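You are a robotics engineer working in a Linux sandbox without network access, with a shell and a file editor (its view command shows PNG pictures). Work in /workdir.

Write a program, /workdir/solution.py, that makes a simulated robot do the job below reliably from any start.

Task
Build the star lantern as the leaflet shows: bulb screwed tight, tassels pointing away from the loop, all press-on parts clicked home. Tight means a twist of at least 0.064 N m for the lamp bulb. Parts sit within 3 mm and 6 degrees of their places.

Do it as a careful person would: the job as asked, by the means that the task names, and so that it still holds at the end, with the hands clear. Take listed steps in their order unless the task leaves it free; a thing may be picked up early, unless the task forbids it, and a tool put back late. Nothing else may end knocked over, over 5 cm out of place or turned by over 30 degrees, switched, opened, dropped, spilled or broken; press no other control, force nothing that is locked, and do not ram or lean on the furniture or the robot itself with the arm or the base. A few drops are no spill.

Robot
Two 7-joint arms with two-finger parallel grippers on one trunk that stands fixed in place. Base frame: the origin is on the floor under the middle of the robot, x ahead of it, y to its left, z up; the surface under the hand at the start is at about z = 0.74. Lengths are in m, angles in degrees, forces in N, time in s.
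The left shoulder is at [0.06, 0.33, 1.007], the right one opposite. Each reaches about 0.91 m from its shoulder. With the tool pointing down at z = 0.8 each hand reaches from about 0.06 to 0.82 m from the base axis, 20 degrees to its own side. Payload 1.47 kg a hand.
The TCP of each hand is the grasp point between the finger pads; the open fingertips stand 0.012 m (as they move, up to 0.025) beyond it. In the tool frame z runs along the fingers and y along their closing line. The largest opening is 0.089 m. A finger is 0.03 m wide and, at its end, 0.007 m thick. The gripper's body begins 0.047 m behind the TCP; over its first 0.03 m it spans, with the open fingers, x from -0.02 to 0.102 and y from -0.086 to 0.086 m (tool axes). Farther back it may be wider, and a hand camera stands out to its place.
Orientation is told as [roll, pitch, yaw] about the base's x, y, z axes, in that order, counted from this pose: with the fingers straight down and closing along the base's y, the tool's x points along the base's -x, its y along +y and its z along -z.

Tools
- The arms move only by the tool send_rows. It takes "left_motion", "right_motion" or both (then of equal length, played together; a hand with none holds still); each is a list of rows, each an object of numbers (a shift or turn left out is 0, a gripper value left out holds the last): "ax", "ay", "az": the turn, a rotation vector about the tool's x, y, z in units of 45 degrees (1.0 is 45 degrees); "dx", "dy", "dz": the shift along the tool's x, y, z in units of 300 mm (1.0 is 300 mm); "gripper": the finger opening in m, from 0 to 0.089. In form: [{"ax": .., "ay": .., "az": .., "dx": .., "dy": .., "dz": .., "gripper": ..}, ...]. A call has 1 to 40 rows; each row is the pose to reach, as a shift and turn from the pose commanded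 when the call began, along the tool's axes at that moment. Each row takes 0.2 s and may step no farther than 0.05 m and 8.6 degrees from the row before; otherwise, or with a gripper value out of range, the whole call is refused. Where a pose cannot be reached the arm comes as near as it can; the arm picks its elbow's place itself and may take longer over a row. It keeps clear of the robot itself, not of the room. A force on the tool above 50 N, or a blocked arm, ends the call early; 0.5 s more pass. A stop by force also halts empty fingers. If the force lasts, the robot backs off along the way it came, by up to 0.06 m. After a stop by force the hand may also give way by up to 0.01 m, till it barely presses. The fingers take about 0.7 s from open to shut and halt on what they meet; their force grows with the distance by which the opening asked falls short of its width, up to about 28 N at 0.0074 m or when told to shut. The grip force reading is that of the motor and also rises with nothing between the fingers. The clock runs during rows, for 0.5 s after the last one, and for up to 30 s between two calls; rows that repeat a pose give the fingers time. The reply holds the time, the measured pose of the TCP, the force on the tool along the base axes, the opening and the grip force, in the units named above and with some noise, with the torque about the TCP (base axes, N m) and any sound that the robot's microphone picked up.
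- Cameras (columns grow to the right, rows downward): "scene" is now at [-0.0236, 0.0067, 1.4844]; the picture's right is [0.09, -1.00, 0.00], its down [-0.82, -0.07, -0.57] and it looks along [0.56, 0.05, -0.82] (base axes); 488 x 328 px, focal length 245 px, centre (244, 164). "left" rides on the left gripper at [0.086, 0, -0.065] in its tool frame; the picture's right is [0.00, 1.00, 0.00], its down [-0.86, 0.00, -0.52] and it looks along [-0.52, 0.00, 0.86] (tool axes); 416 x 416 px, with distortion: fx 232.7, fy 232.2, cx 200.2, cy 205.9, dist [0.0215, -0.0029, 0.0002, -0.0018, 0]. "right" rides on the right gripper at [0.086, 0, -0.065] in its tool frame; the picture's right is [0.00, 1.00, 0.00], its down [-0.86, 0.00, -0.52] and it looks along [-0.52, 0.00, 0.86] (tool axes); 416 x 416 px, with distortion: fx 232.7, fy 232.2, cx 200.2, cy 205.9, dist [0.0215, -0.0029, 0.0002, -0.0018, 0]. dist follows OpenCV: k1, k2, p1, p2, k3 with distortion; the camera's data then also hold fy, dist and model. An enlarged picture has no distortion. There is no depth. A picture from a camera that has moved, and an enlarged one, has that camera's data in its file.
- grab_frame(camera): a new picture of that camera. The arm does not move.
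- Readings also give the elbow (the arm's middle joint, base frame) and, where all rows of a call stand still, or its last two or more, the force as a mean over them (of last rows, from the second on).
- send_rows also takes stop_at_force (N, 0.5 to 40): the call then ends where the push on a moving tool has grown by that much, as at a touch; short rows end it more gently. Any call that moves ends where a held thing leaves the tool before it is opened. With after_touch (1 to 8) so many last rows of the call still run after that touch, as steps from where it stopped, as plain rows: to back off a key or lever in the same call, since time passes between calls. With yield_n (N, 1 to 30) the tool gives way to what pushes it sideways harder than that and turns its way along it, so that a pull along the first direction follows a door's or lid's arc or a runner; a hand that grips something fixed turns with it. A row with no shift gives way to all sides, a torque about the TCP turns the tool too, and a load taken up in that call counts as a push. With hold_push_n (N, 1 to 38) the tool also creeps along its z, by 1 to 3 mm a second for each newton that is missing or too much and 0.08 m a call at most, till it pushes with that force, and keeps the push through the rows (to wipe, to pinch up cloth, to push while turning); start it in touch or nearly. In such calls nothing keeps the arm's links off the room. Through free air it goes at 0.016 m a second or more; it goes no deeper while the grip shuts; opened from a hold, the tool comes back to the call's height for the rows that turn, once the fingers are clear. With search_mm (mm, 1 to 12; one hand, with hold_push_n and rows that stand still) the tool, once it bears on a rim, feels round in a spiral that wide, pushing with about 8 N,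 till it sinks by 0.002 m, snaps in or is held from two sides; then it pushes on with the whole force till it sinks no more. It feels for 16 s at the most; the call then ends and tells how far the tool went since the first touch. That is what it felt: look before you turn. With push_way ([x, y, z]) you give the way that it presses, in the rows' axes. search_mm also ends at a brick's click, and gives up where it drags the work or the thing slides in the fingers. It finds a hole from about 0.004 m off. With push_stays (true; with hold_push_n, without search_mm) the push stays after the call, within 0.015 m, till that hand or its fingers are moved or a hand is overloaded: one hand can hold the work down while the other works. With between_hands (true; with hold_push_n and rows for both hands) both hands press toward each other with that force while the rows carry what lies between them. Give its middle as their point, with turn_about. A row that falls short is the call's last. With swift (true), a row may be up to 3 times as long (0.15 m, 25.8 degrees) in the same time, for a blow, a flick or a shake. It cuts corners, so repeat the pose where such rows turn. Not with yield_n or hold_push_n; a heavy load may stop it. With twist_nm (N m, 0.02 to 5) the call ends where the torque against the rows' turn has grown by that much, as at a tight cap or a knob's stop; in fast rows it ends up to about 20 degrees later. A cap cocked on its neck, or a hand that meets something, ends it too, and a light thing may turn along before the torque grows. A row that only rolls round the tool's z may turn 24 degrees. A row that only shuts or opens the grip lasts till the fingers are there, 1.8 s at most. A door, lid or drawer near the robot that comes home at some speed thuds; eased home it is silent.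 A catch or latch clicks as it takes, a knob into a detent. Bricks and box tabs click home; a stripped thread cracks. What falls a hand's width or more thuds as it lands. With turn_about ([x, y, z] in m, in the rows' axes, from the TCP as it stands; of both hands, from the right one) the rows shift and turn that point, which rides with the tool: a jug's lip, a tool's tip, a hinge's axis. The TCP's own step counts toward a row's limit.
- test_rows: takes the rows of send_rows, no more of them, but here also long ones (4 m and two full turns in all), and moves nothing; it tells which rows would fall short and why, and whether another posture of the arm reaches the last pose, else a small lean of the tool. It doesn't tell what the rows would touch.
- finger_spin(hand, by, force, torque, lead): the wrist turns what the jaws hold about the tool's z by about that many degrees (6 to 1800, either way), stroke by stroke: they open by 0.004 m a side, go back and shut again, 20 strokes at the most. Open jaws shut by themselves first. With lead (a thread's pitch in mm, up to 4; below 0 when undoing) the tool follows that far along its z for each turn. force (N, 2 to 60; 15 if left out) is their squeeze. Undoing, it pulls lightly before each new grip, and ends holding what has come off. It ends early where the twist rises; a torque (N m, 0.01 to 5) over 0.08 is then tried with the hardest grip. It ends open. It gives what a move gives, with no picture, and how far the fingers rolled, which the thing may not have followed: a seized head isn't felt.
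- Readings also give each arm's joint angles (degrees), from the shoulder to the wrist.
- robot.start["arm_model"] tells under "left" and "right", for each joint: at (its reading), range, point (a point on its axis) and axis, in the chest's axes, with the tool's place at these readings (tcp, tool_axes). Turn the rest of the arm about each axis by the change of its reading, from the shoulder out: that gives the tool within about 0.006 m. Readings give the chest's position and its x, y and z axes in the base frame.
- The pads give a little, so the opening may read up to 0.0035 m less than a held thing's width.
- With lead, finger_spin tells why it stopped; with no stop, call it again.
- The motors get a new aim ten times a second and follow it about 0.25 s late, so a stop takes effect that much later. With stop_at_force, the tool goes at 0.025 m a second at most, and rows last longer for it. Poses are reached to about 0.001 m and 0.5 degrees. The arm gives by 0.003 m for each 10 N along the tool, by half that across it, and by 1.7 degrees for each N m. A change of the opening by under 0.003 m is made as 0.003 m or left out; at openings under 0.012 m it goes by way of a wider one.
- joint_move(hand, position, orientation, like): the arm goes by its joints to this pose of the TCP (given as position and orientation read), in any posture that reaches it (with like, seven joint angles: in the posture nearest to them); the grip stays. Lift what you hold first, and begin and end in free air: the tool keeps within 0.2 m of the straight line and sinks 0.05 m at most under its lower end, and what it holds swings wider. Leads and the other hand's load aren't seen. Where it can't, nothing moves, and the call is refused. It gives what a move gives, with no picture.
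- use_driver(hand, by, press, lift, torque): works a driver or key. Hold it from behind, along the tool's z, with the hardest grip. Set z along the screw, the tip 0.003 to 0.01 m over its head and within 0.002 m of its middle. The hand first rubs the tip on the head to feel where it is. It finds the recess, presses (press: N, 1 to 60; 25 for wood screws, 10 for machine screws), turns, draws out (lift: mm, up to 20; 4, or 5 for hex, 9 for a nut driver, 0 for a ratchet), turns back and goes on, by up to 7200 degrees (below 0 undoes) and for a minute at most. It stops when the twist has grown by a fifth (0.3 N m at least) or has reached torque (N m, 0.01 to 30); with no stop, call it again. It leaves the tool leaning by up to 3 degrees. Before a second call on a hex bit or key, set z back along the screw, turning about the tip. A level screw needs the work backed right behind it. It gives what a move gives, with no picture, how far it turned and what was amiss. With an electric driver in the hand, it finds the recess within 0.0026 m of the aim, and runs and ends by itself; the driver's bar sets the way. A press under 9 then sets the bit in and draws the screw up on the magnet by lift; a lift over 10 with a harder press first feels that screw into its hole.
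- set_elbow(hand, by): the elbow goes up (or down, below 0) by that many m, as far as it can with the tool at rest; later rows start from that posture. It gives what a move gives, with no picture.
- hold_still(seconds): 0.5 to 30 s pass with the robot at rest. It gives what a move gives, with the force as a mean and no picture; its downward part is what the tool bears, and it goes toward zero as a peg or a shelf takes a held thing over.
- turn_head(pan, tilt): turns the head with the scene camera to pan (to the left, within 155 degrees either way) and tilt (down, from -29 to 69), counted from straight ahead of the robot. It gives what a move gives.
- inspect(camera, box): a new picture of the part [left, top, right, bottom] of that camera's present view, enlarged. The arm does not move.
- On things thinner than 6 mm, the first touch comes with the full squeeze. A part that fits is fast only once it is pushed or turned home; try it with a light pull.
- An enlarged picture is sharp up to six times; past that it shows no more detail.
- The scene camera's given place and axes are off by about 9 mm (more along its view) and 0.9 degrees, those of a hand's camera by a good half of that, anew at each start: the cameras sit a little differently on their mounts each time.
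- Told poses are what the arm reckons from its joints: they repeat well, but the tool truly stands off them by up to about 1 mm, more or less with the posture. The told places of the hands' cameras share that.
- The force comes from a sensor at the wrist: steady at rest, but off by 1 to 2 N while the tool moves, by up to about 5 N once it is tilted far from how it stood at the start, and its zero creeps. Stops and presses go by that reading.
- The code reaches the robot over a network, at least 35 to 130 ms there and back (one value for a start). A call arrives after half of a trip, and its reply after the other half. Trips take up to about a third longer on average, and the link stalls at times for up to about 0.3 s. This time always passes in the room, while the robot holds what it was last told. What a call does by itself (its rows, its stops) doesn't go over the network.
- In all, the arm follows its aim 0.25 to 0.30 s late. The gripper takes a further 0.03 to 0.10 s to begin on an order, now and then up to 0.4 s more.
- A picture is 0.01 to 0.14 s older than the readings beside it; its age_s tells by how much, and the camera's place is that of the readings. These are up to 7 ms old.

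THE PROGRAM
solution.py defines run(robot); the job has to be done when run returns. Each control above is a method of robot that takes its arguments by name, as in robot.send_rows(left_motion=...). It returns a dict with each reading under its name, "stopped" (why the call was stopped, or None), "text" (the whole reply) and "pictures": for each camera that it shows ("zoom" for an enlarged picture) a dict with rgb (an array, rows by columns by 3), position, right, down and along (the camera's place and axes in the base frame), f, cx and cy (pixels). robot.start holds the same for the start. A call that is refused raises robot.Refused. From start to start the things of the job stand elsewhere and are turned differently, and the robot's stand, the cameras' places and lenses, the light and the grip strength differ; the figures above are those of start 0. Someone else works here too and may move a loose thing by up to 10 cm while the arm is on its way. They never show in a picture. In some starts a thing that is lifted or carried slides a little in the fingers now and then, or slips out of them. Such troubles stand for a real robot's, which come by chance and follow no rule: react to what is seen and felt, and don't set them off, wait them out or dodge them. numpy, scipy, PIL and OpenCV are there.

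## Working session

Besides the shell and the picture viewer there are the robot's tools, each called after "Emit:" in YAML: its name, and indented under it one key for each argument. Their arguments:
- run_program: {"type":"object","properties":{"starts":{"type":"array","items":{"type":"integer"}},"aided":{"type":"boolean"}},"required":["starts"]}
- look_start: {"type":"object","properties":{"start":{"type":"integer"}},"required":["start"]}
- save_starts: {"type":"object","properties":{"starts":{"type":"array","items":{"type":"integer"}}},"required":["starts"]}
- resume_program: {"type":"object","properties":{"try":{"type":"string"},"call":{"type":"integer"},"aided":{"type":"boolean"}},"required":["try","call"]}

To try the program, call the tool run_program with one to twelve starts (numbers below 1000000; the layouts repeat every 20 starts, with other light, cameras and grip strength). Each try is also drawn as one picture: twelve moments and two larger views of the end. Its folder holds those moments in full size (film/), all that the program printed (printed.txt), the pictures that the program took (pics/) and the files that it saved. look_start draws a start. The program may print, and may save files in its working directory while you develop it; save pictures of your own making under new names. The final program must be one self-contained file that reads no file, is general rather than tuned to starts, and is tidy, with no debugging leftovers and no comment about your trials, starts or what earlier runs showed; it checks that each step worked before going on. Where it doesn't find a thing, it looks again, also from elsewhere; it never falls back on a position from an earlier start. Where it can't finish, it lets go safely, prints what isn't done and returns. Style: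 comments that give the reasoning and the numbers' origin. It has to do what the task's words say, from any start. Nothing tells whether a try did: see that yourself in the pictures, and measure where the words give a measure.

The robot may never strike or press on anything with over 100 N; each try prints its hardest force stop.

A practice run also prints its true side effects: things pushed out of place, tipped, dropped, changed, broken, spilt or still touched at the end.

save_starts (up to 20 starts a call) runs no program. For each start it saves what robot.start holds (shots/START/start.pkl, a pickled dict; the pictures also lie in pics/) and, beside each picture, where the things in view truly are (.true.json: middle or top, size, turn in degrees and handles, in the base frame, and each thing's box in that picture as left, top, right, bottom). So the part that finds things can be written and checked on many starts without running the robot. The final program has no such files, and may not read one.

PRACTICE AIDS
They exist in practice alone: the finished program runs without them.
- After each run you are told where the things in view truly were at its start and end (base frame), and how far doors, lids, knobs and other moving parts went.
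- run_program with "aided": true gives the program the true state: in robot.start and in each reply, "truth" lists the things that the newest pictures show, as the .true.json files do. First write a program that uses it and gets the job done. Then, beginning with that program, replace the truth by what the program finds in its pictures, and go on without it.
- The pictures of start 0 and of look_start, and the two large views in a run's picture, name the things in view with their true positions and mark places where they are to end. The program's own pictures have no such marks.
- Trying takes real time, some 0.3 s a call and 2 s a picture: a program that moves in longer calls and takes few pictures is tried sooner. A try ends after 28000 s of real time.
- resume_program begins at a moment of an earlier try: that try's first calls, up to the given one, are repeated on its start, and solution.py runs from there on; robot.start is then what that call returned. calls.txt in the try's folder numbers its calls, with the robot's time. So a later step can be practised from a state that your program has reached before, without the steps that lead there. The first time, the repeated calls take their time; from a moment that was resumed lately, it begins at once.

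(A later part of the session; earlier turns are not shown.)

```bash
cd /workdir; ls; ls dev; wc -l dev/p*.py
```

```text
dev
pics
runs
shots
solution.py
start0
ba.py
build.py
e1.py
e2.py
exp0.py
hook.py
kin.py
kin_test.py
lg.sh
lib0.py
meas.py
meas2.py
mk.sh
mont.py
obs.pkl
off.py
ov.py
p1_geom.py
p2_model.py
p3_vision.py
p4_arm.py
p5_world.py
p6_job.py
shapefit.py
show.py
starts.py
t.py
t2.py
t3.py
vis0.py
x.pkl
  169 dev/p1_geom.py
  183 dev/p2_model.py
  341 dev/p3_vision.py
  179 dev/p4_arm.py
  223 dev/p5_world.py
  534 dev/p6_job.py
 1629 total
```

```bash
cd /workdir; cat dev/p1*.py dev/p2*.py
```

```text
"""Builds the star lantern: finds each part, carries it to its place, presses it home and checks it.

Poses are 4 x 4 matrices in metres. Shapes are written in millimetres, as they were measured in
enlarged pictures. The fits leave less than a millimetre of play, which is less than the error of
the arms and cameras, so a held part and the lantern are always measured by the same camera from
the same spot: the errors common to both then drop out.
"""
import functools
import itertools
import re
from dataclasses import dataclass

import cv2
import numpy as np
from numpy.linalg import inv, norm
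from scipy.optimize import least_squares
from scipy.spatial import ConvexHull, KDTree
from scipy.spatial.transform import Rotation

MM = 0.001
X, Y, Z = np.eye(3)
DOWN = np.diag([-1.0, 1.0, -1.0, 1.0])  # the tool at roll, pitch and yaw 0
TABLE = 0.74                            # the height that the task gives; the cameras refine it


class Trouble(Exception):
    """A step did not go as it should and has to be tried anew."""


class Link:
    """The robot's controls, with an ear on every reply: only its snap tells that a part is home."""

    def __init__(self, robot):
        self.robot, self.start, self.snaps = robot, robot.start, 0

    def call(self, control, **arguments):
        try:
            reply = getattr(self.robot, control)(**arguments)
        except self.robot.Refused as refusal:
            raise Trouble(f'{control} was refused: {refusal}') from refusal
        self.snaps += bool(re.search(r'heard:.*(snap|click)', reply['text']))
        return reply


# ---------------------------------------------------------------------------------------------
# Poses and shapes

def pose(position=(0, 0, 0), axes=np.eye(3)):
    T = np.eye(4)
    T[:3, :3], T[:3, 3] = axes, position
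    return T


def turn(axis, degrees):
    return pose(axes=Rotation.from_rotvec(np.radians(degrees) * axis).as_matrix())


def nudge(x):
    """The pose of a shift x[:3] and a rotation vector x[3:]."""
    return pose(x[:3], Rotation.from_rotvec(x[3:]).as_matrix())


def motion(T):
    """The shift and the rotation vector of a pose."""
    return np.r_[T[:3, 3], Rotation.from_matrix(T[:3, :3]).as_rotvec()]


def raised(T, height):
    return pose(height * Z) @ T


def apply(T, points):
    return np.asarray(points) @ T[:3, :3].T + T[:3, 3]


def apart(A, B):
    """Distance and angle (degrees) between two poses."""
    cosine = (np.trace(A[:3, :3].T @ B[:3, :3]) - 1) / 2
    return norm(A[:3, 3] - B[:3, 3]), np.degrees(np.arccos(np.clip(cosine, -1, 1)))


def tilt(T):
    """How far a tool leans from pointing straight down, in degrees."""
    return np.degrees(np.arccos(np.clip(-T[2, 2], -1, 1)))


def heading(direction):
    return np.degrees(np.arctan2(direction[1], direction[0]))


def polar(radius, degrees, z=0.0):
    return np.array([radius * np.cos(np.radians(degrees)), radius * np.sin(np.radians(degrees)), z])


def lathe(*profile, at=(0, 0, 0)):
    """Corners of a round body, from (radius, height) pairs."""
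    step = 10 if max(profile)[0] > 6 else 20
    return np.array([polar(r, a, z) + at for r, z in profile for a in range(0, 360, step)]) * MM


def ring(radius, z, x=0):
    """The rim of a hole, as a thin disc just off the face."""
    return lathe((radius, z - 0.005), (radius, z + 0.005), at=(x, 0, 0))


def block(xs, ys, zs):
    return np.array(list(itertools.product(xs, ys, zs))) * MM


def toothed(count, outer, inner, heights):
    """One convex wedge for each point of a star or tooth of a wheel."""
    half = 180 / count
    wedge = [(0, 0), (inner, -half), (outer, 0), (inner, half)]
    return [np.array([polar(r, a + 2 * half * k, z) for r, a in wedge for z in heights]) * MM
            for k in range(count)]


class Shape:
    """A union of convex pieces, each given by its corners."""

    def __init__(self, *pieces):
        self.pieces, self.planes, marks, cloud = pieces, [], [], []
        for k, corners in enumerate(pieces):
            hull = ConvexHull(corners)
            faces = hull.equations
            self.planes.append(np.unique(faces.round(7), axis=0))
            for face, (ends, neighbours) in enumerate(zip(hull.simplices, hull.neighbors)):
                for i, other in enumerate(neighbours):
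                    if other > face and faces[face, :3] @ faces[other, :3] < 0.9999:
                        a, b = corners[np.delete(ends, i)]
                        count = int(np.ceil(norm(b - a) / (1.5 * MM)))
                        spots = a + np.outer((np.arange(count) + 0.5) / count, b - a)
                        rest = np.r_[(b - a) / norm(b - a), faces[face, :3], faces[other, :3], k]
                        # Long edges get fewer marks, or they would outvote the ends of a slat.
                        marks.append(np.c_[spots, np.tile(rest, (count, 1))][::max(1, count // 25)])
                        cloud.extend(spots)
        # Marks along all edges: place, direction, the normals of the two faces, and the piece.
        self.marks, self.along, self.left, self.right, self.owner = np.hsplit(np.vstack(marks), [3, 6, 9, 12])
        self.corners = np.vstack(pieces)
        self.middle = (self.corners.min(0) + self.corners.max(0)) / 2
        self.cloud = np.array(cloud)[np.unique(np.round(np.array(cloud) / (3 * MM)), axis=0, return_index=True)[1]]
        spread = ((self.cloud - self.middle) ** 2).mean(0)
        self.radii = np.sqrt(spread.sum() - spread)  # about its three axes

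    def placed(self, T):
        return [apply(T, piece) for piece in self.pieces]

    def distance(self, points):
        """A lower bound of the distance to the nearest of the points; below zero if one is inside."""
        return min((points @ p[:, :3].T + p[:, 3]).max(1).min(initial=1.0) for p in self.planes)

    def hides(self, points, eye, owner=None, margin=0.05 * MM):
        """Which points are hidden from the eye by pieces other than their owner."""
        hidden = np.zeros(len(points), bool)
        for k, planes in enumerate(self.planes):
            slope = (eye - points) @ planes[:, :3].T + 1e-12
            crossing = (margin - points @ planes[:, :3].T - planes[:, 3]) / slope
            enters = np.where(slope < 0, crossing, 0).max(1).clip(0)
            leaves = np.where(slope > 0, crossing, 1).min(1)
            hidden |= (enters < leaves) & (owner != k)
        return hidden

    def outline(self, eye):
        """The marks on the silhouette and on visible sharp edges, with their directions."""
        left, right = (((eye - self.marks) * normal).sum(1) > 0 for normal in (self.left, self.right))
        sharp = (self.left * self.right).sum(1) < 0.5
        shown = np.flatnonzero((left != right) | (left & sharp))
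        shown = shown[~self.hides(self.marks[shown], eye, self.owner[shown, 0])]
        return self.marks[shown], self.along[shown]


# ---------------------------------------------------------------------------------------------
# The kit. A part's origin is the mouth of the hole in its underside (the bulb's: its tip), and its
# z points up once it is fitted. The lantern's origin is the middle of its face, with x to the loop.

@dataclass(frozen=True, eq=False)
class Hold:
    """Where the pads may lie on a part. They close along the frame's y, and the tool may lean about it."""
    frame: np.ndarray
    width: float
    cost: float


def holds(width, z, xs=(0,), spins=(0,), roll=0):
    return tuple(Hold(pose(np.array([x, 0, z]) * MM) @ turn(X, roll) @ turn(Z, spin), width * MM, 0.3 * rank)
                 for rank, x in enumerate(xs) for spin in spins)


def tipped(axis, *angles):
    return tuple((axis, angle) for angle in angles)


@dataclass(frozen=True, eq=False)
class Part:
    name: str
    shape: Shape
    colours: tuple
    period: float         # degrees about its z after which it looks the same; 0 if it is round
    rests: tuple          # (axis, degrees) from upright: the ways it lies when it is laid out
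    lays: tuple           # the ways in which it may be let go: it stays so, or falls upright
    holds: tuple          # those with which it can be fitted
    bare: float           # the fingers then stay this far above its underside
    turners: tuple = ()   # holds that only serve to turn it over
    crown: tuple = None   # press-on parts: the height of the face to press, and the finger gap for it

    def turns(self):
        return [turn(Z, angle) for angle in range(0, 360, self.period or 15)]

    def nearest(self, T, near):
        """Of the poses that look like T, the one that is turned least from near."""
        R = T[:3, :3].T @ near[:3, :3]
        angle = heading([R[0, 0] + R[1, 1], R[1, 0] - R[0, 1]])
        return T @ turn(Z, round(angle / self.period) * self.period if self.period else angle)

    def flipped(self, T):
        return T @ pose(self.shape.middle) @ turn(X, 180) @ pose(-self.shape.middle)

    def lying(self, T, floor):
        """The turn of T, with the part's middle over the origin and its lowest corner on the floor."""
        T = pose(axes=T[:3, :3]) @ pose(-self.shape.middle)
        return raised(T, floor - apply(T, self.shape.corners)[:, 2].min())


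UPRIGHT, LYING = tipped(Y, 0), tipped(Y, 90)
HOLE = Shape(ring(2.9, -0.1))  # in the underside of a rosette, the star and a tassel

BULB = Part('bulb', Shape(lathe((4, 0), (6.75, 3.1), (6.75, 17.5)),
                          lathe((9.1, 17.6), (12.5, 23), (12.5, 38), (9.5, 44), (4, 46))),
            ('white',), 0, LYING, tipped(Y, 90, -90), holds(25, 31), 12 * MM)
SHADE = Part('shade', Shape(lathe((24.05, 0), (24.05, 54.2)), ring(21, -0.1), lathe((2.8, 54.3), (2.8, 62), (2.2, 63))),
             ('orange',), 0, LYING + UPRIGHT, tipped(Y, 0, 90, -90), holds(48, 32), 9 * MM, crown=(54 * MM, 16 * MM))
SLAT = Part('slat', Shape(block((-129, 129), (-7.9, 7.9), (0, 6)),
                          *(ring(2.9, z, x) for x in (-118.9, 118.9) for z in (-0.1, 6.1))),
            ('red',), 180, UPRIGHT, tipped(X, 0, 50, -50), holds(16, 3, (50, 60, 40, 75, 20), (180,)), 0.8 * MM,
            turners=holds(6, 3, (20, 0, 40), (0, 180), roll=90))
BEAD = Part('bead', Shape(lathe((7, 0), (7, 18)), ring(2.9, -0.1), ring(2.9, 18.1)),
            ('blue',), 0, UPRIGHT + LYING, tipped(Y, 0, 90, -90), holds(13.6, 10), 3 * MM)
ROSETTE = Part('rosette', Shape(*(apply(turn(Z, 15), tooth) for tooth in toothed(12, 15.8, 13.5, (2.4, 14.1))),
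                                lathe((13, 0), (13, 2.39)), lathe((6.9, 14.11), (5, 17.3))),
               ('yellow', 'red'), 30, UPRIGHT, tipped(Y, 0, 25, -25, 90, -90), holds(30, 8), 2 * MM, crown=(16 * MM, 0))
STAR = Part('star', Shape(*toothed(5, 23.8, 12, (1.5, 12.8)), lathe((7, 0), (7, 1.49))),
            ('white',), 72, UPRIGHT, tipped(Y, 0, 25, -25, -90), holds(45.6, 7, (7.4,), (0, 180)), 2 * MM, crown=(14 * MM, 0))
TASSEL = Part('tassel', Shape(lathe((8.9, 0), (8.9, 12.5), (8.4, 13)), block((8, 21), (-3.9, 3.9), (1, 7.5)),
                              block((21.1, 31.2), (-7.2, 7.2), (-5.8, 9.3)),
                              *(apply(pose(np.array([30, 2.73 * k, 0]) * MM) @ turn(Z, 3.15 * k),
                                      block((0, length), (-1.25, 1.25), (-5.8, 10)))
                                for k, length in zip(np.arange(-2.5, 3), (43, 40) * 3))),
              ('yellow', 'magenta'), 360, UPRIGHT, tipped(X, 0, 20, -20, 90, -90), holds(18, 7, spins=(0, 180)), 2 * MM,
              turners=holds(82, 4, (32,), (90, 270)), crown=(13 * MM, 0))
PARTS = (SLAT, TASSEL, ROSETTE, SHADE, BEAD, STAR, BULB)

# The posts in the order in which the slats join them, with the heights of collar and top (mm).
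POSTS = [polar(125, 144 * k) for k in range(5)]
COLLARS, POST_TOPS = (0, 0, 6, 12, 18), (39, 21, 27, 33, 39)
PEGS = [np.array([-131.6, y, 0]) for y in (30, -30)]
DISC, FACE = 146 * MM, 10 * MM  # the back's radius, and its face's height over the table
MAT, RAILS = 2 * MM, 14 * MM     # the heights of the mat under it, and of the rails under the slats
FITTINGS = Shape(*(lathe((2.5, 0), (2.5, top - 1), (1.7, top), at=at) for at, top in zip(POSTS, POST_TOPS)),
                 *(lathe((7, 0), (7, collar), at=at) for at, collar in zip(POSTS, COLLARS) if collar),
                 *(lathe((2.8, 0), (2.8, 8), (2, 9), at=at) for at in PEGS),
                 lathe((10.5, 0), (10.5, 18)), lathe((20.7, 0), (20.7, 7)))
BACK = Shape(*(lathe((radius, -8), (radius, 0)) for radius in range(146, 30, -16)),  # in rings, to mark its face too
             lathe((11, -5), (11, -2), at=(157, 0, 0)))                              # the loop


@dataclass(frozen=True, eq=False)
class Step:
    name: str
    part: Part
    seat: np.ndarray  # the part's pose on the lantern
    entry: float      # how far above the seat it first meets its post, peg or socket


def leaflet_steps():
    def step(name, part, at, z, entry, facing=0):
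        return Step(name, part, pose((at + z * Z) * MM) @ turn(Z, facing), entry * MM)

    def slat(k):
        a, b = k, (k + 1) % 5
        return step(f'slat {k + 1}', SLAT, (POSTS[a] + POSTS[b]) / 2, 6 * k,
                    max(POST_TOPS[a], POST_TOPS[b]) - 6 * k, heading(POSTS[b] - POSTS[a]))

    middle = np.zeros(3)
    return [step('bulb', BULB, middle, 1, 17), step('shade', SHADE, middle, 0, 7),
            *map(slat, range(4)), step('bead', BEAD, POSTS[0], 6, 33), slat(4),
            *(step(f'rosette {k + 1}', ROSETTE, POSTS[k], POST_TOPS[k] - 8, 8, 15) for k in range(5)),
            step('star', STAR, middle, 54, 9),
            *(step(f'tassel {k + 1}', TASSEL, PEGS[k], 0, 9, 180) for k in range(2))]


STEPS = leaflet_steps()


class Print:
    """The pattern on the lantern's face: a star, and 40 dots of 4 mm radius round the rim."""
    star = np.array([polar((125, 47.7)[k % 2], 36 * k) for k in range(10)]) * MM
    dots = np.array([polar(138, 9 * k) for k in range(40)]) * MM
    whites = np.array([polar(r, 72 * k + a) for k in range(5) for r, a in ((50, -12), (65, -7), (80, -4), (45, -20))]) * MM

    def __init__(self):
        marks = [(dot + polar(4 * MM, a), polar(1, a + 90)) for dot in self.dots for a in range(0, 360, 30)]
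        for a, b in zip(self.star, np.roll(self.star, -1, axis=0)):
            marks += [(a + (b - a) * t, (b - a) / norm(b - a)) for t in np.linspace(0.1, 0.9, 20)]
        self.marks, self.along = np.array(marks).transpose(1, 0, 2)

    def outline(self, eye):
        """All edges run anticlockwise round what is pale."""
        return self.marks, self.along

    def patches(self, colours):
        """The convex patches that have one of the colours: each point of the star is half yellow, half white."""
        halves = [np.array([0 * X, self.star[k], self.star[k - 9]]) for k in range(10)]
        dots = [dot + lathe((4, 0)) for dot in self.dots]
        return [patch for k, patch in enumerate(halves + dots) if ('yellow', 'white')[k % 2] in colours]

    def green(self, cell):
        """A map of the face: 1 where it is green, -1 where it is pale and just outside it."""
        size = int((DISC + 10 * MM) / cell)
        x, y = np.mgrid[-size:size + 1, -size:size + 1] * cell
        face = np.where(np.hypot(x, y) < DISC, 1, -1 * (np.hypot(x, y) < size * cell)).astype(np.float32)
        for corners in [self.star] + [dot + lathe((4, 0)) for dot in self.dots]:
            cv2.fillPoly(face, [((corners[:, 1::-1] / cell + size) * 16).astype(np.int32)], -1, shift=4)
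        return face


PRINT = Print()

# ---------------------------------------------------------------------------------------------
# The hand, in tool axes, as measured in side views

PAD = 16 * MM  # half a finger's width
OPENING, RELEASE = 12 * MM, 8 * MM  # by how much the fingers open wider than a part, to take it and to let go
BODY = Shape(block((-25, 25), (-51, 51), (-47, -130)))
BULK = Shape(*BODY.pieces, block((-60, -30), (-18, 18), (-85, -130)),      # the box on its back
             np.vstack([block((70, 108), (-16, 16), (-80, -95)), block((94,), (-16, 16), (-64,)),
                        block((30,), (-8, 8), (-130,))]),                  # the camera on its stalk
             lathe((45, -130), (50, -190), (105, -215), (105, -290)))      # the wrist


def fingertip(gap):
    """How far the fingertips stand beyond the TCP: they swing on links of 55 mm."""
    return 0.012 + np.sqrt(0.055 ** 2 - (0.035465 - (0.0889 - gap) / 2) ** 2) - 0.04204


@functools.cache
def fingers(gap_mm):
    tip = fingertip(gap_mm * MM) / MM
    pad = block((-16, 16), (0, 8), (0, -40))
    back = np.vstack([block((-8, 8), (0, 8), (0,)), block((-8, 8), (15,), (-9,)), block((-14, 14), (0, 30), (-55,))])
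    knuckle = np.vstack([block((-8, 8), (0, 30), (-55,)), block((-8, 8), (0, 54), (-68, -80))])
    return Shape(*((piece + np.array([0, gap_mm / 2, tip]) * MM) * [1, side, 1]
                   for piece in (pad, back, knuckle) for side in (1, -1)))
```

```bash
cd /workdir; cat dev/p3*.py
```

```text
# ---------------------------------------------------------------------------------------------
# Seeing

# Hue (degrees) and saturation once the white of the lantern's print has been made neutral.
# Each entry: the range of hues, the least saturation and the least brightness. The table's saturation
# stays under 0.25.
COLOURS = {'red': (345, 372, 0.4, 0.1), 'orange': (12, 33, 0.45, 0.45), 'yellow': (33, 62, 0.4, 0.3),
           'green': (100, 190, 0.3, 0.1), 'blue': (195, 250, 0.35, 0.1), 'magenta': (305, 345, 0.35, 0.1),
           'brown': (8, 34, 0.33, 0.1)}


def coloured(image, colours):
    hue, saturation, value = cv2.split(cv2.cvtColor(image.astype(np.float32), cv2.COLOR_RGB2HSV))
    found = np.zeros(hue.shape, bool)
    for colour in colours:
        if colour == 'white':
            found |= (value > 0.55) & ((saturation < 0.08) | ((hue > 150) & (saturation < 0.3)))
        else:
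            low, high, vivid, bright = COLOURS[colour]
            found |= ((hue - low) % 360 < high - low) & (saturation > vivid) & (value > bright)
    return found


def painted(size, polygons, rim):
    """A mask of convex polygons, widened by a rim of so many cells."""
    mask = np.zeros(size, np.uint8)
    for corners in polygons:
        cv2.fillConvexPoly(mask, cv2.convexHull((corners.clip(-2000, 2000) * 16).astype(np.int32)), 1, shift=4)
    return cv2.dilate(mask, np.ones((2 * rim + 1,) * 2)) > 0


class Camera:
    """A camera with what has been learnt about it: how it sits on its mount, and its colour cast."""

    def __init__(self, link, name):
        self.link, self.name = link, name
        self.mount, self.white = np.eye(4), np.full(3, 200.0)
        self.whole = self.take([0, 0, *link.start['pictures'][name]['rgb'].shape[1::-1]])

    def take(self, box):
        """Enlarged pictures are free of distortion, so no others are used."""
        reply = self.link.call('inspect', camera=self.name, box=[int(round(side)) for side in box])
        return View(reply['pictures']['zoom'], self)

    def look(self):
        self.whole = self.take([0, 0, *self.whole.size])
        return self.whole

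    def zoom(self, points, place):
        """A picture of just these points; place is where the camera stands now."""
        size = self.whole.size
        pixels = self.whole.project(apply(self.whole.place @ inv(place), points)).clip(0, size)
        low, high = pixels.min(0), pixels.max(0)
        half = size / 2 * np.clip(((high - low) / size).max(), 1 / 5, 1)
        middle = np.clip((low + high) / 2, half, size - half)
        return self.take([*(middle - half), *(middle + half)])


class View:
    """A picture with its camera's pose, and the (shape, pose) pairs known to stand in its way."""

    def __init__(self, picture, camera):
        self.raw, self.camera, self.blockers = picture['rgb'], camera, []
        self.size = np.array(self.raw.shape[1::-1])
        self.focal, self.centre = picture['f'], np.array([picture['cx'], picture['cy']]) - 0.5
        axes = Rotation.from_matrix(np.c_[picture['right'], picture['down'], picture['along']])
        self.told = pose(picture['position'], axes.as_matrix())

    @property
    def place(self):
        return self.told @ self.camera.mount

    @property
    def eye(self):
        return self.place[:3, 3]

    def project(self, points):
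        ahead = (points - self.eye) @ self.place[:3, :3]
        return self.centre + self.focal * ahead[..., :2] / ahead[..., 2:].clip(MM)

    def onto(self, z, points):
        """Where the lines of sight through the points meet the level z."""
        rays = points - self.eye
        return self.eye + rays * (z - self.eye[2]) / rays[..., 2:]

    def sample(self, pixels):
        """The colours at a two-dimensional array of pixels, with white as 1."""
        u, v = np.moveaxis(pixels.astype(np.float32), -1, 0)
        colours = cv2.remap(self.raw.astype(np.float32), u, v, cv2.INTER_CUBIC, borderMode=cv2.BORDER_REPLICATE)
        return (colours.clip(0) / self.camera.white).astype(np.float32)

    def sees(self, points):
        pixels = self.project(points)
        seen = ((pixels > 3) & (pixels < self.size - 4)).all(1)
        for shape, T in self.blockers:
            back = inv(T)
            seen[seen] = ~shape.hides(apply(back, points[seen]), apply(back, self.eye), margin=0.5 * MM)
        return seen

    def chart(self, colours, grid):
        """For a grid of points: 1 where it shows one of the colours, -1 where not, 0 where unseen."""
        found = coloured(self.sample(self.project(grid)), colours)
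        return np.where(found, 1, -1).astype(np.float32) * self.sees(grid.reshape(-1, 3)).reshape(found.shape)

    def mask(self, pieces):
        """The pixels that show any of the convex pieces."""
        return painted(self.size[::-1], map(self.project, pieces), 1)

    def grain(self, grid):
        """For a grid of points: the direction of the edges there, as cosine and sine of twice its angle."""
        dx, dy = np.gradient(cv2.GaussianBlur(self.sample(self.project(grid)), (0, 0), 0.7), axis=(0, 1))
        doubled = np.dstack([(dy * dy - dx * dx).sum(2), (-2 * dx * dy).sum(2)])
        return cv2.GaussianBlur(doubled / ((dx * dx + dy * dy).sum(2)[..., None] + 0.03 ** 2), (0, 0), 0.7)


def level_grid(low, high, z, cell):
    x, y = np.mgrid[low[0]:high[0]:cell, low[1]:high[1]:cell]
    return np.dstack([x, y, np.full_like(x, z)])


def find_edges(view, marks, along, reach, unit, pale_inside, vote):
    """For each mark, the likeliest edge within reach across it: its normal, its pixel and a weight.

    reach is in units of so many pixels. With vote, the marks first agree on a common shift.
    """
    pixels = view.project(marks)
    tangent = view.project(marks + 0.1 * MM * along) - pixels
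    tangent /= norm(tangent, axis=1, keepdims=True)
    normal = tangent[:, ::-1] * [1, -1]
    offsets = np.arange(-reach - 2, reach + 2.1, 0.5)
    across = pixels[:, None] + normal[:, None] * offsets[:, None] * unit
    profile = sum(view.sample(across + side * unit * tangent[:, None]) for side in (-1, 0, 1)) / 3
    change = profile[:, 3:] - profile[:, :-3]
    # Red tells both the white and the yellow of the print from its green.
    strength = change[..., 0].clip(0) if pale_inside else norm(change, axis=2)
    offsets = (offsets[4:-1] + offsets[1:-4]) / 2
    before, here, after = strength[:, :-2], strength[:, 1:-1], strength[:, 2:]
    rows, expected, spread = np.arange(len(marks)), np.zeros(len(marks)), reach
    if vote:
        shifts = np.array([shift for shift in itertools.product(offsets[::2], repeat=2) if norm(shift) <= reach])
        columns = (2 * (shifts @ normal.T - offsets[0])).round().astype(int).clip(0, len(offsets) - 1)
        votes = np.sqrt(here.clip(0, 0.3))[rows, columns].mean(1) * (1 - 0.1 * (norm(shifts, axis=1) / reach) ** 2)
        expected, spread = normal @ shifts[votes.argmax()], max(2, reach / 2)
    merit = np.sqrt(here) * ((here > after) & (here >= before)) * np.exp(-((offsets - expected[:, None]) / spread) ** 2)
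    best = rows, merit.argmax(1)
    a, b, c = before[best], here[best], after[best]
    offset = offsets[best[1]] + 0.25 * np.clip((a - c) / (a - 2 * b + c - 1e-9), -1, 1)
    return normal, pixels + normal * offset[:, None] * unit, np.clip((b - 0.02) / 0.06, 0, 1) * (merit[best] > 0)


def fit(views, model, T, play, axes=np.eye(3), reach=3 * MM, start=None, least=20):
    """Moves the model from T, or from start, until its edges lie on those in the pictures.

    play holds the likely shifts (mm) and turns (degrees) from T along the axes. Returns the pose
    and the share of the visible edges that was found in the worst view, about 0.8 for a true fit.
    """
    play = np.r_[np.array(play[:3]) * MM, np.radians(play[3:])]
    pivot = pose(apply(T, model.marks.mean(0)), axes)
    local = inv(pivot) @ T
    x = np.zeros(6) if start is None else motion(inv(pivot) @ start @ inv(local)) / play

    def moved(x):
        return pivot @ nudge(x * play) @ local

    def misses(x):
        T = moved(x)
        return [((view.project(apply(T, marks)) - edge) * normal).sum(1) / unit
                for view, marks, normal, edge, unit in matches]

    for wide in (1, 0.7, 0.45, 0.2, 0, 0):
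        matches, weights, spans = [], [], []
        for view in views:
            scale = view.focal / norm(pivot[:3, 3] - view.eye)
            unit = max(1, 0.25 * MM * scale)  # the shapes are true to about a quarter of a millimetre
            span = 2 * max(1.5, reach * scale / unit / 2) ** wide
            marks, along = model.outline(apply(inv(moved(x)), view.eye))
            seen = view.sees(apply(moved(x), marks))
            if seen.sum() < least:
                return T, 0.0
            normal, edge, weight = find_edges(view, apply(moved(x), marks[seen]), along[seen] @ moved(x)[:3, :3].T,
                                              span, unit, model is PRINT, vote=wide == 1)
            matches.append((view, marks[seen], normal, edge, unit))
            weights.append(weight)
            spans.append(np.full(len(weight), span))
        span = np.hstack(spans)
        slopes = (np.array([np.hstack(misses(x + 1e-3 * e)) for e in np.eye(6)]) - np.hstack(misses(x))).T / 1e-3
        for strictness in (1, 2, 4, 4) if wide == 1 else (3, 4, 4):
            miss = np.hstack(misses(x))
            w = np.hstack(weights) / (1 + (strictness * miss / span) ** 2) ** 2 / (0.5 * span) ** 2
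            x = x - np.linalg.solve(slopes.T @ (slopes * w[:, None]) + np.eye(6), slopes.T @ (w * miss) + x)
    return moved(x), min(np.mean(weight * np.exp(-(miss / 1.2) ** 2)) for weight, miss in zip(weights, misses(x)))


def settle(views, shape, T, play, good):
    """Fits a shape, and then again from kicks off the best fit until it is good or gets no better.

    The kicks, along and about the shape's own axes, get a fit out of a rut such as a slat's long
    edges in place but not its ends.
    """
    def attempt(T):
        for reach in (4 * MM, 1.5 * MM):
            T, score = fit(views, shape, T, play, T[:3, :3], reach)
        return T, score

    steps = np.r_[[2.5 * MM] * 3, np.minimum(3 * MM / shape.radii, 0.25)]
    counts = np.r_[2 + np.ptp(shape.corners, axis=0) // 0.06, 2, 2, 2] * (np.array(play) >= 1)
    kicks = [pose(shape.middle) @ nudge(side * k * step) @ pose(-shape.middle)
             for step, count in zip(np.diag(steps), counts) for k in np.arange(count) + 1 for side in (1, -1)]
    best, start = attempt(T), None
    while best is not start and best[1] < good:
        start = best
        for kick in kicks:
            result = attempt(start[0] @ kick)
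            if result[1] > best[1] + 0.03:
                best = result
    return best


def best_shift(chart, pattern):
    """The best score of a square pattern on a chart, and the cell where its middle then lies."""
    half = len(pattern) // 2
    scores = cv2.matchTemplate(cv2.copyMakeBorder(chart, *[half] * 4, cv2.BORDER_CONSTANT), pattern, cv2.TM_CCORR)
    return scores.max(), np.unravel_index(scores.argmax(), scores.shape)


def search_lantern(view, low, high, z):
    """The lantern's rough pose, but for a multiple of 72 degrees, or None."""
    cell = 2.5 * MM
    grid = level_grid(low, high, z, cell)
    chart, face = view.chart(('green',), grid), PRINT.green(cell)
    middle = (len(face) // 2,) * 2
    score, at, angle = max((*best_shift(chart, cv2.warpAffine(face, cv2.getRotationMatrix2D(middle, a, 1), face.shape)), a)
                           for a in range(0, 72, 2))
    return pose(grid[at]) @ turn(Z, angle) if score > 0.2 * np.abs(face).sum() else None


def covered(view, pieces, grid, rim=2):
    """The cells of a level grid at which the view shows the convex pieces."""
    corner, cell = grid[0, 0], grid[1, 0, 0] - grid[0, 0, 0]
    return painted(grid.shape[:2], [(view.onto(corner[2], piece) - corner)[:, 1::-1] / cell for piece in pieces], rim)


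def likeness(view, shape, T, square):
    """A pattern that scores up to 1 for the shape's colour and up to 1 for the grain of its edges."""
    inside, corner = covered(view, shape.placed(T), square, 0), square[0, 0]
    colour = 2.0 * inside - cv2.dilate(inside.astype(np.uint8), np.ones((7, 7)))
    marks, along = shape.outline(apply(inv(T), view.eye))
    spots, ahead = (view.onto(corner[2], apply(T, points)) for points in (marks, marks + MM * along))
    way = (ahead - spots) @ [1, 1j, 0]
    length = np.abs(way) + 1e-9
    grain = np.zeros(inside.shape, complex)
    cells = ((spots - corner)[:, :2] / (square[1, 0, 0] - corner[0])).round().astype(int).clip(0, len(square) - 1)
    np.add.at(grain, tuple(cells.T), way ** 2 / length / length.sum())
    return np.dstack([colour / np.abs(colour).sum(), grain.real, grain.imag]).astype(np.float32)


def search_part(view, part, low, high, floor, wanted):
    """Things of the part's colour and outline that lie on a level: for each, its likeliest poses.

    wanted tells for a grid of points whether to search there.
    """
    corners, middle = part.shape.corners, part.shape.middle
    radius = norm(corners - middle, axis=1).max()
    cell = np.clip(radius / 30, 0.7 * MM, 2 * MM)
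    half = int(1.3 * radius / cell) + 4
    rests = [part.lying(turn(*rest), floor) for rest in part.rests]
    grid = level_grid(low, high, apply(rests[0], middle)[2], cell)
    colour = view.chart(part.colours, grid) * wanted(grid)
    chart = np.dstack([colour, view.grain(grid) * np.abs(colour)[..., None]]).astype(np.float32)
    thin, wide, long = np.sort(np.ptp(corners, axis=0)) / cell
    untried, things = colour > 0, []
    for _ in range(12):
        _, labels, stats, _ = cv2.connectedComponentsWithStats(untried.astype(np.uint8))
        areas = stats[1:, 4] * (stats[1:, 4] < 6 * wide * long)
        if areas.max(initial=0) < 0.25 * thin * long:
            break
        blob = labels == areas.argmax() + 1
        cells, margin = np.argwhere(blob), min(half, 45)
        window = tuple(slice(max(a - margin, 0), b + margin) for a, b in zip(cells.min(0), cells.max(0)))
        centre, guesses = grid[blob].mean(0), []
        square = level_grid(centre - half * cell, centre + (half + 0.5) * cell, centre[2], cell)
        for T in rests:
            period = (part.period or 1) if abs(T[2, 2]) > 0.9 else 360
            for angle in np.arange(0, period, min(np.degrees(4 * MM / radius), 8, period / 5) if period > 1 else 1):
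                guess = pose(centre * [1, 1, 0]) @ turn(Z, angle) @ T
                score, at = best_shift(chart[window], likeness(view, part.shape, guess, square))
                guesses.append((score, pose(grid[window][at] - centre) @ guess))
        guesses.sort(key=lambda guess: -guess[0])
        if guesses[0][0] < 0.5:
            untried &= ~blob
            continue
        likely = []
        for score, T in guesses:
            if score > guesses[0][0] - 0.2 and len(likely) < 3 and all(apart(T, U)[1] > 25 for U in likely):
                likely.append(T)
        things.append(likely)
        taken = covered(view, part.shape.placed(likely[0]), grid)
        chart[taken] = 0  # what one thing explains cannot stand for another
        untried &= ~taken if (taken & blob).any() else ~blob
    return things


def search_space(views, charts, shape, low, high):
    """The few poses, of all there are in a box, in which a shape best covers the 1s of each view's chart.

    Poses drawn at random climb by ever smaller random steps.
    """
    def merit(points):
        pixels = [view.project(points).round().astype(int).clip(0, view.size - 1) for view in views]
        return sum(chart[at[..., 1], at[..., 0]] for chart, at in zip(charts, pixels)) / len(views)

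    def rated(places, axes):
        return merit(places[..., None, :] + probes @ np.swapaxes(axes, -1, -2)).mean(-1)

    random = np.random.default_rng(0)
    probes = random.choice(shape.cloud, 60) - shape.middle
    probes -= np.sign(probes) * np.minimum(np.abs(probes), MM)  # just inside the edges
    spots = np.mgrid[tuple(slice(a, b, 4 * MM) for a, b in zip(low, high))].reshape(3, -1).T
    spots = spots[merit(spots) > 0.45]
    if not len(spots):
        return []
    places, axes = random.choice(spots, 20000), Rotation.random(20000, random).as_matrix()
    kept = np.argsort(-rated(places, axes))[:300]
    places, axes, rows = places[kept], axes[kept], np.arange(300)
    for scale in np.geomspace(1, 0.12, 16):
        steps = random.normal(size=(16, 300, 6)) * scale * np.r_[np.ptp(probes, axis=0) / 12 + MM, 4 * MM / shape.radii]
        steps[0] = 0
        places = places + (axes @ steps[..., :3, None])[..., 0]
        axes = axes @ Rotation.from_rotvec(steps[..., 3:].reshape(-1, 3)).as_matrix().reshape(16, 300, 3, 3)
        best = rated(places, axes).argmax(0)
        places, axes = places[best, rows], axes[best, rows]
    merits, found = rated(places, axes), []
    for k in np.argsort(-merits):
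        T = pose(places[k], axes[k]) @ pose(-shape.middle)
        cloud = apply(T, shape.cloud)
        if merits[k] > max(0.25, merits.max() - 0.15) and len(found) < 4 and all(
                KDTree(apply(U, shape.cloud)).query(cloud)[0].mean() > 2.5 * MM for U in found):
            found.append(T)
    return found
```

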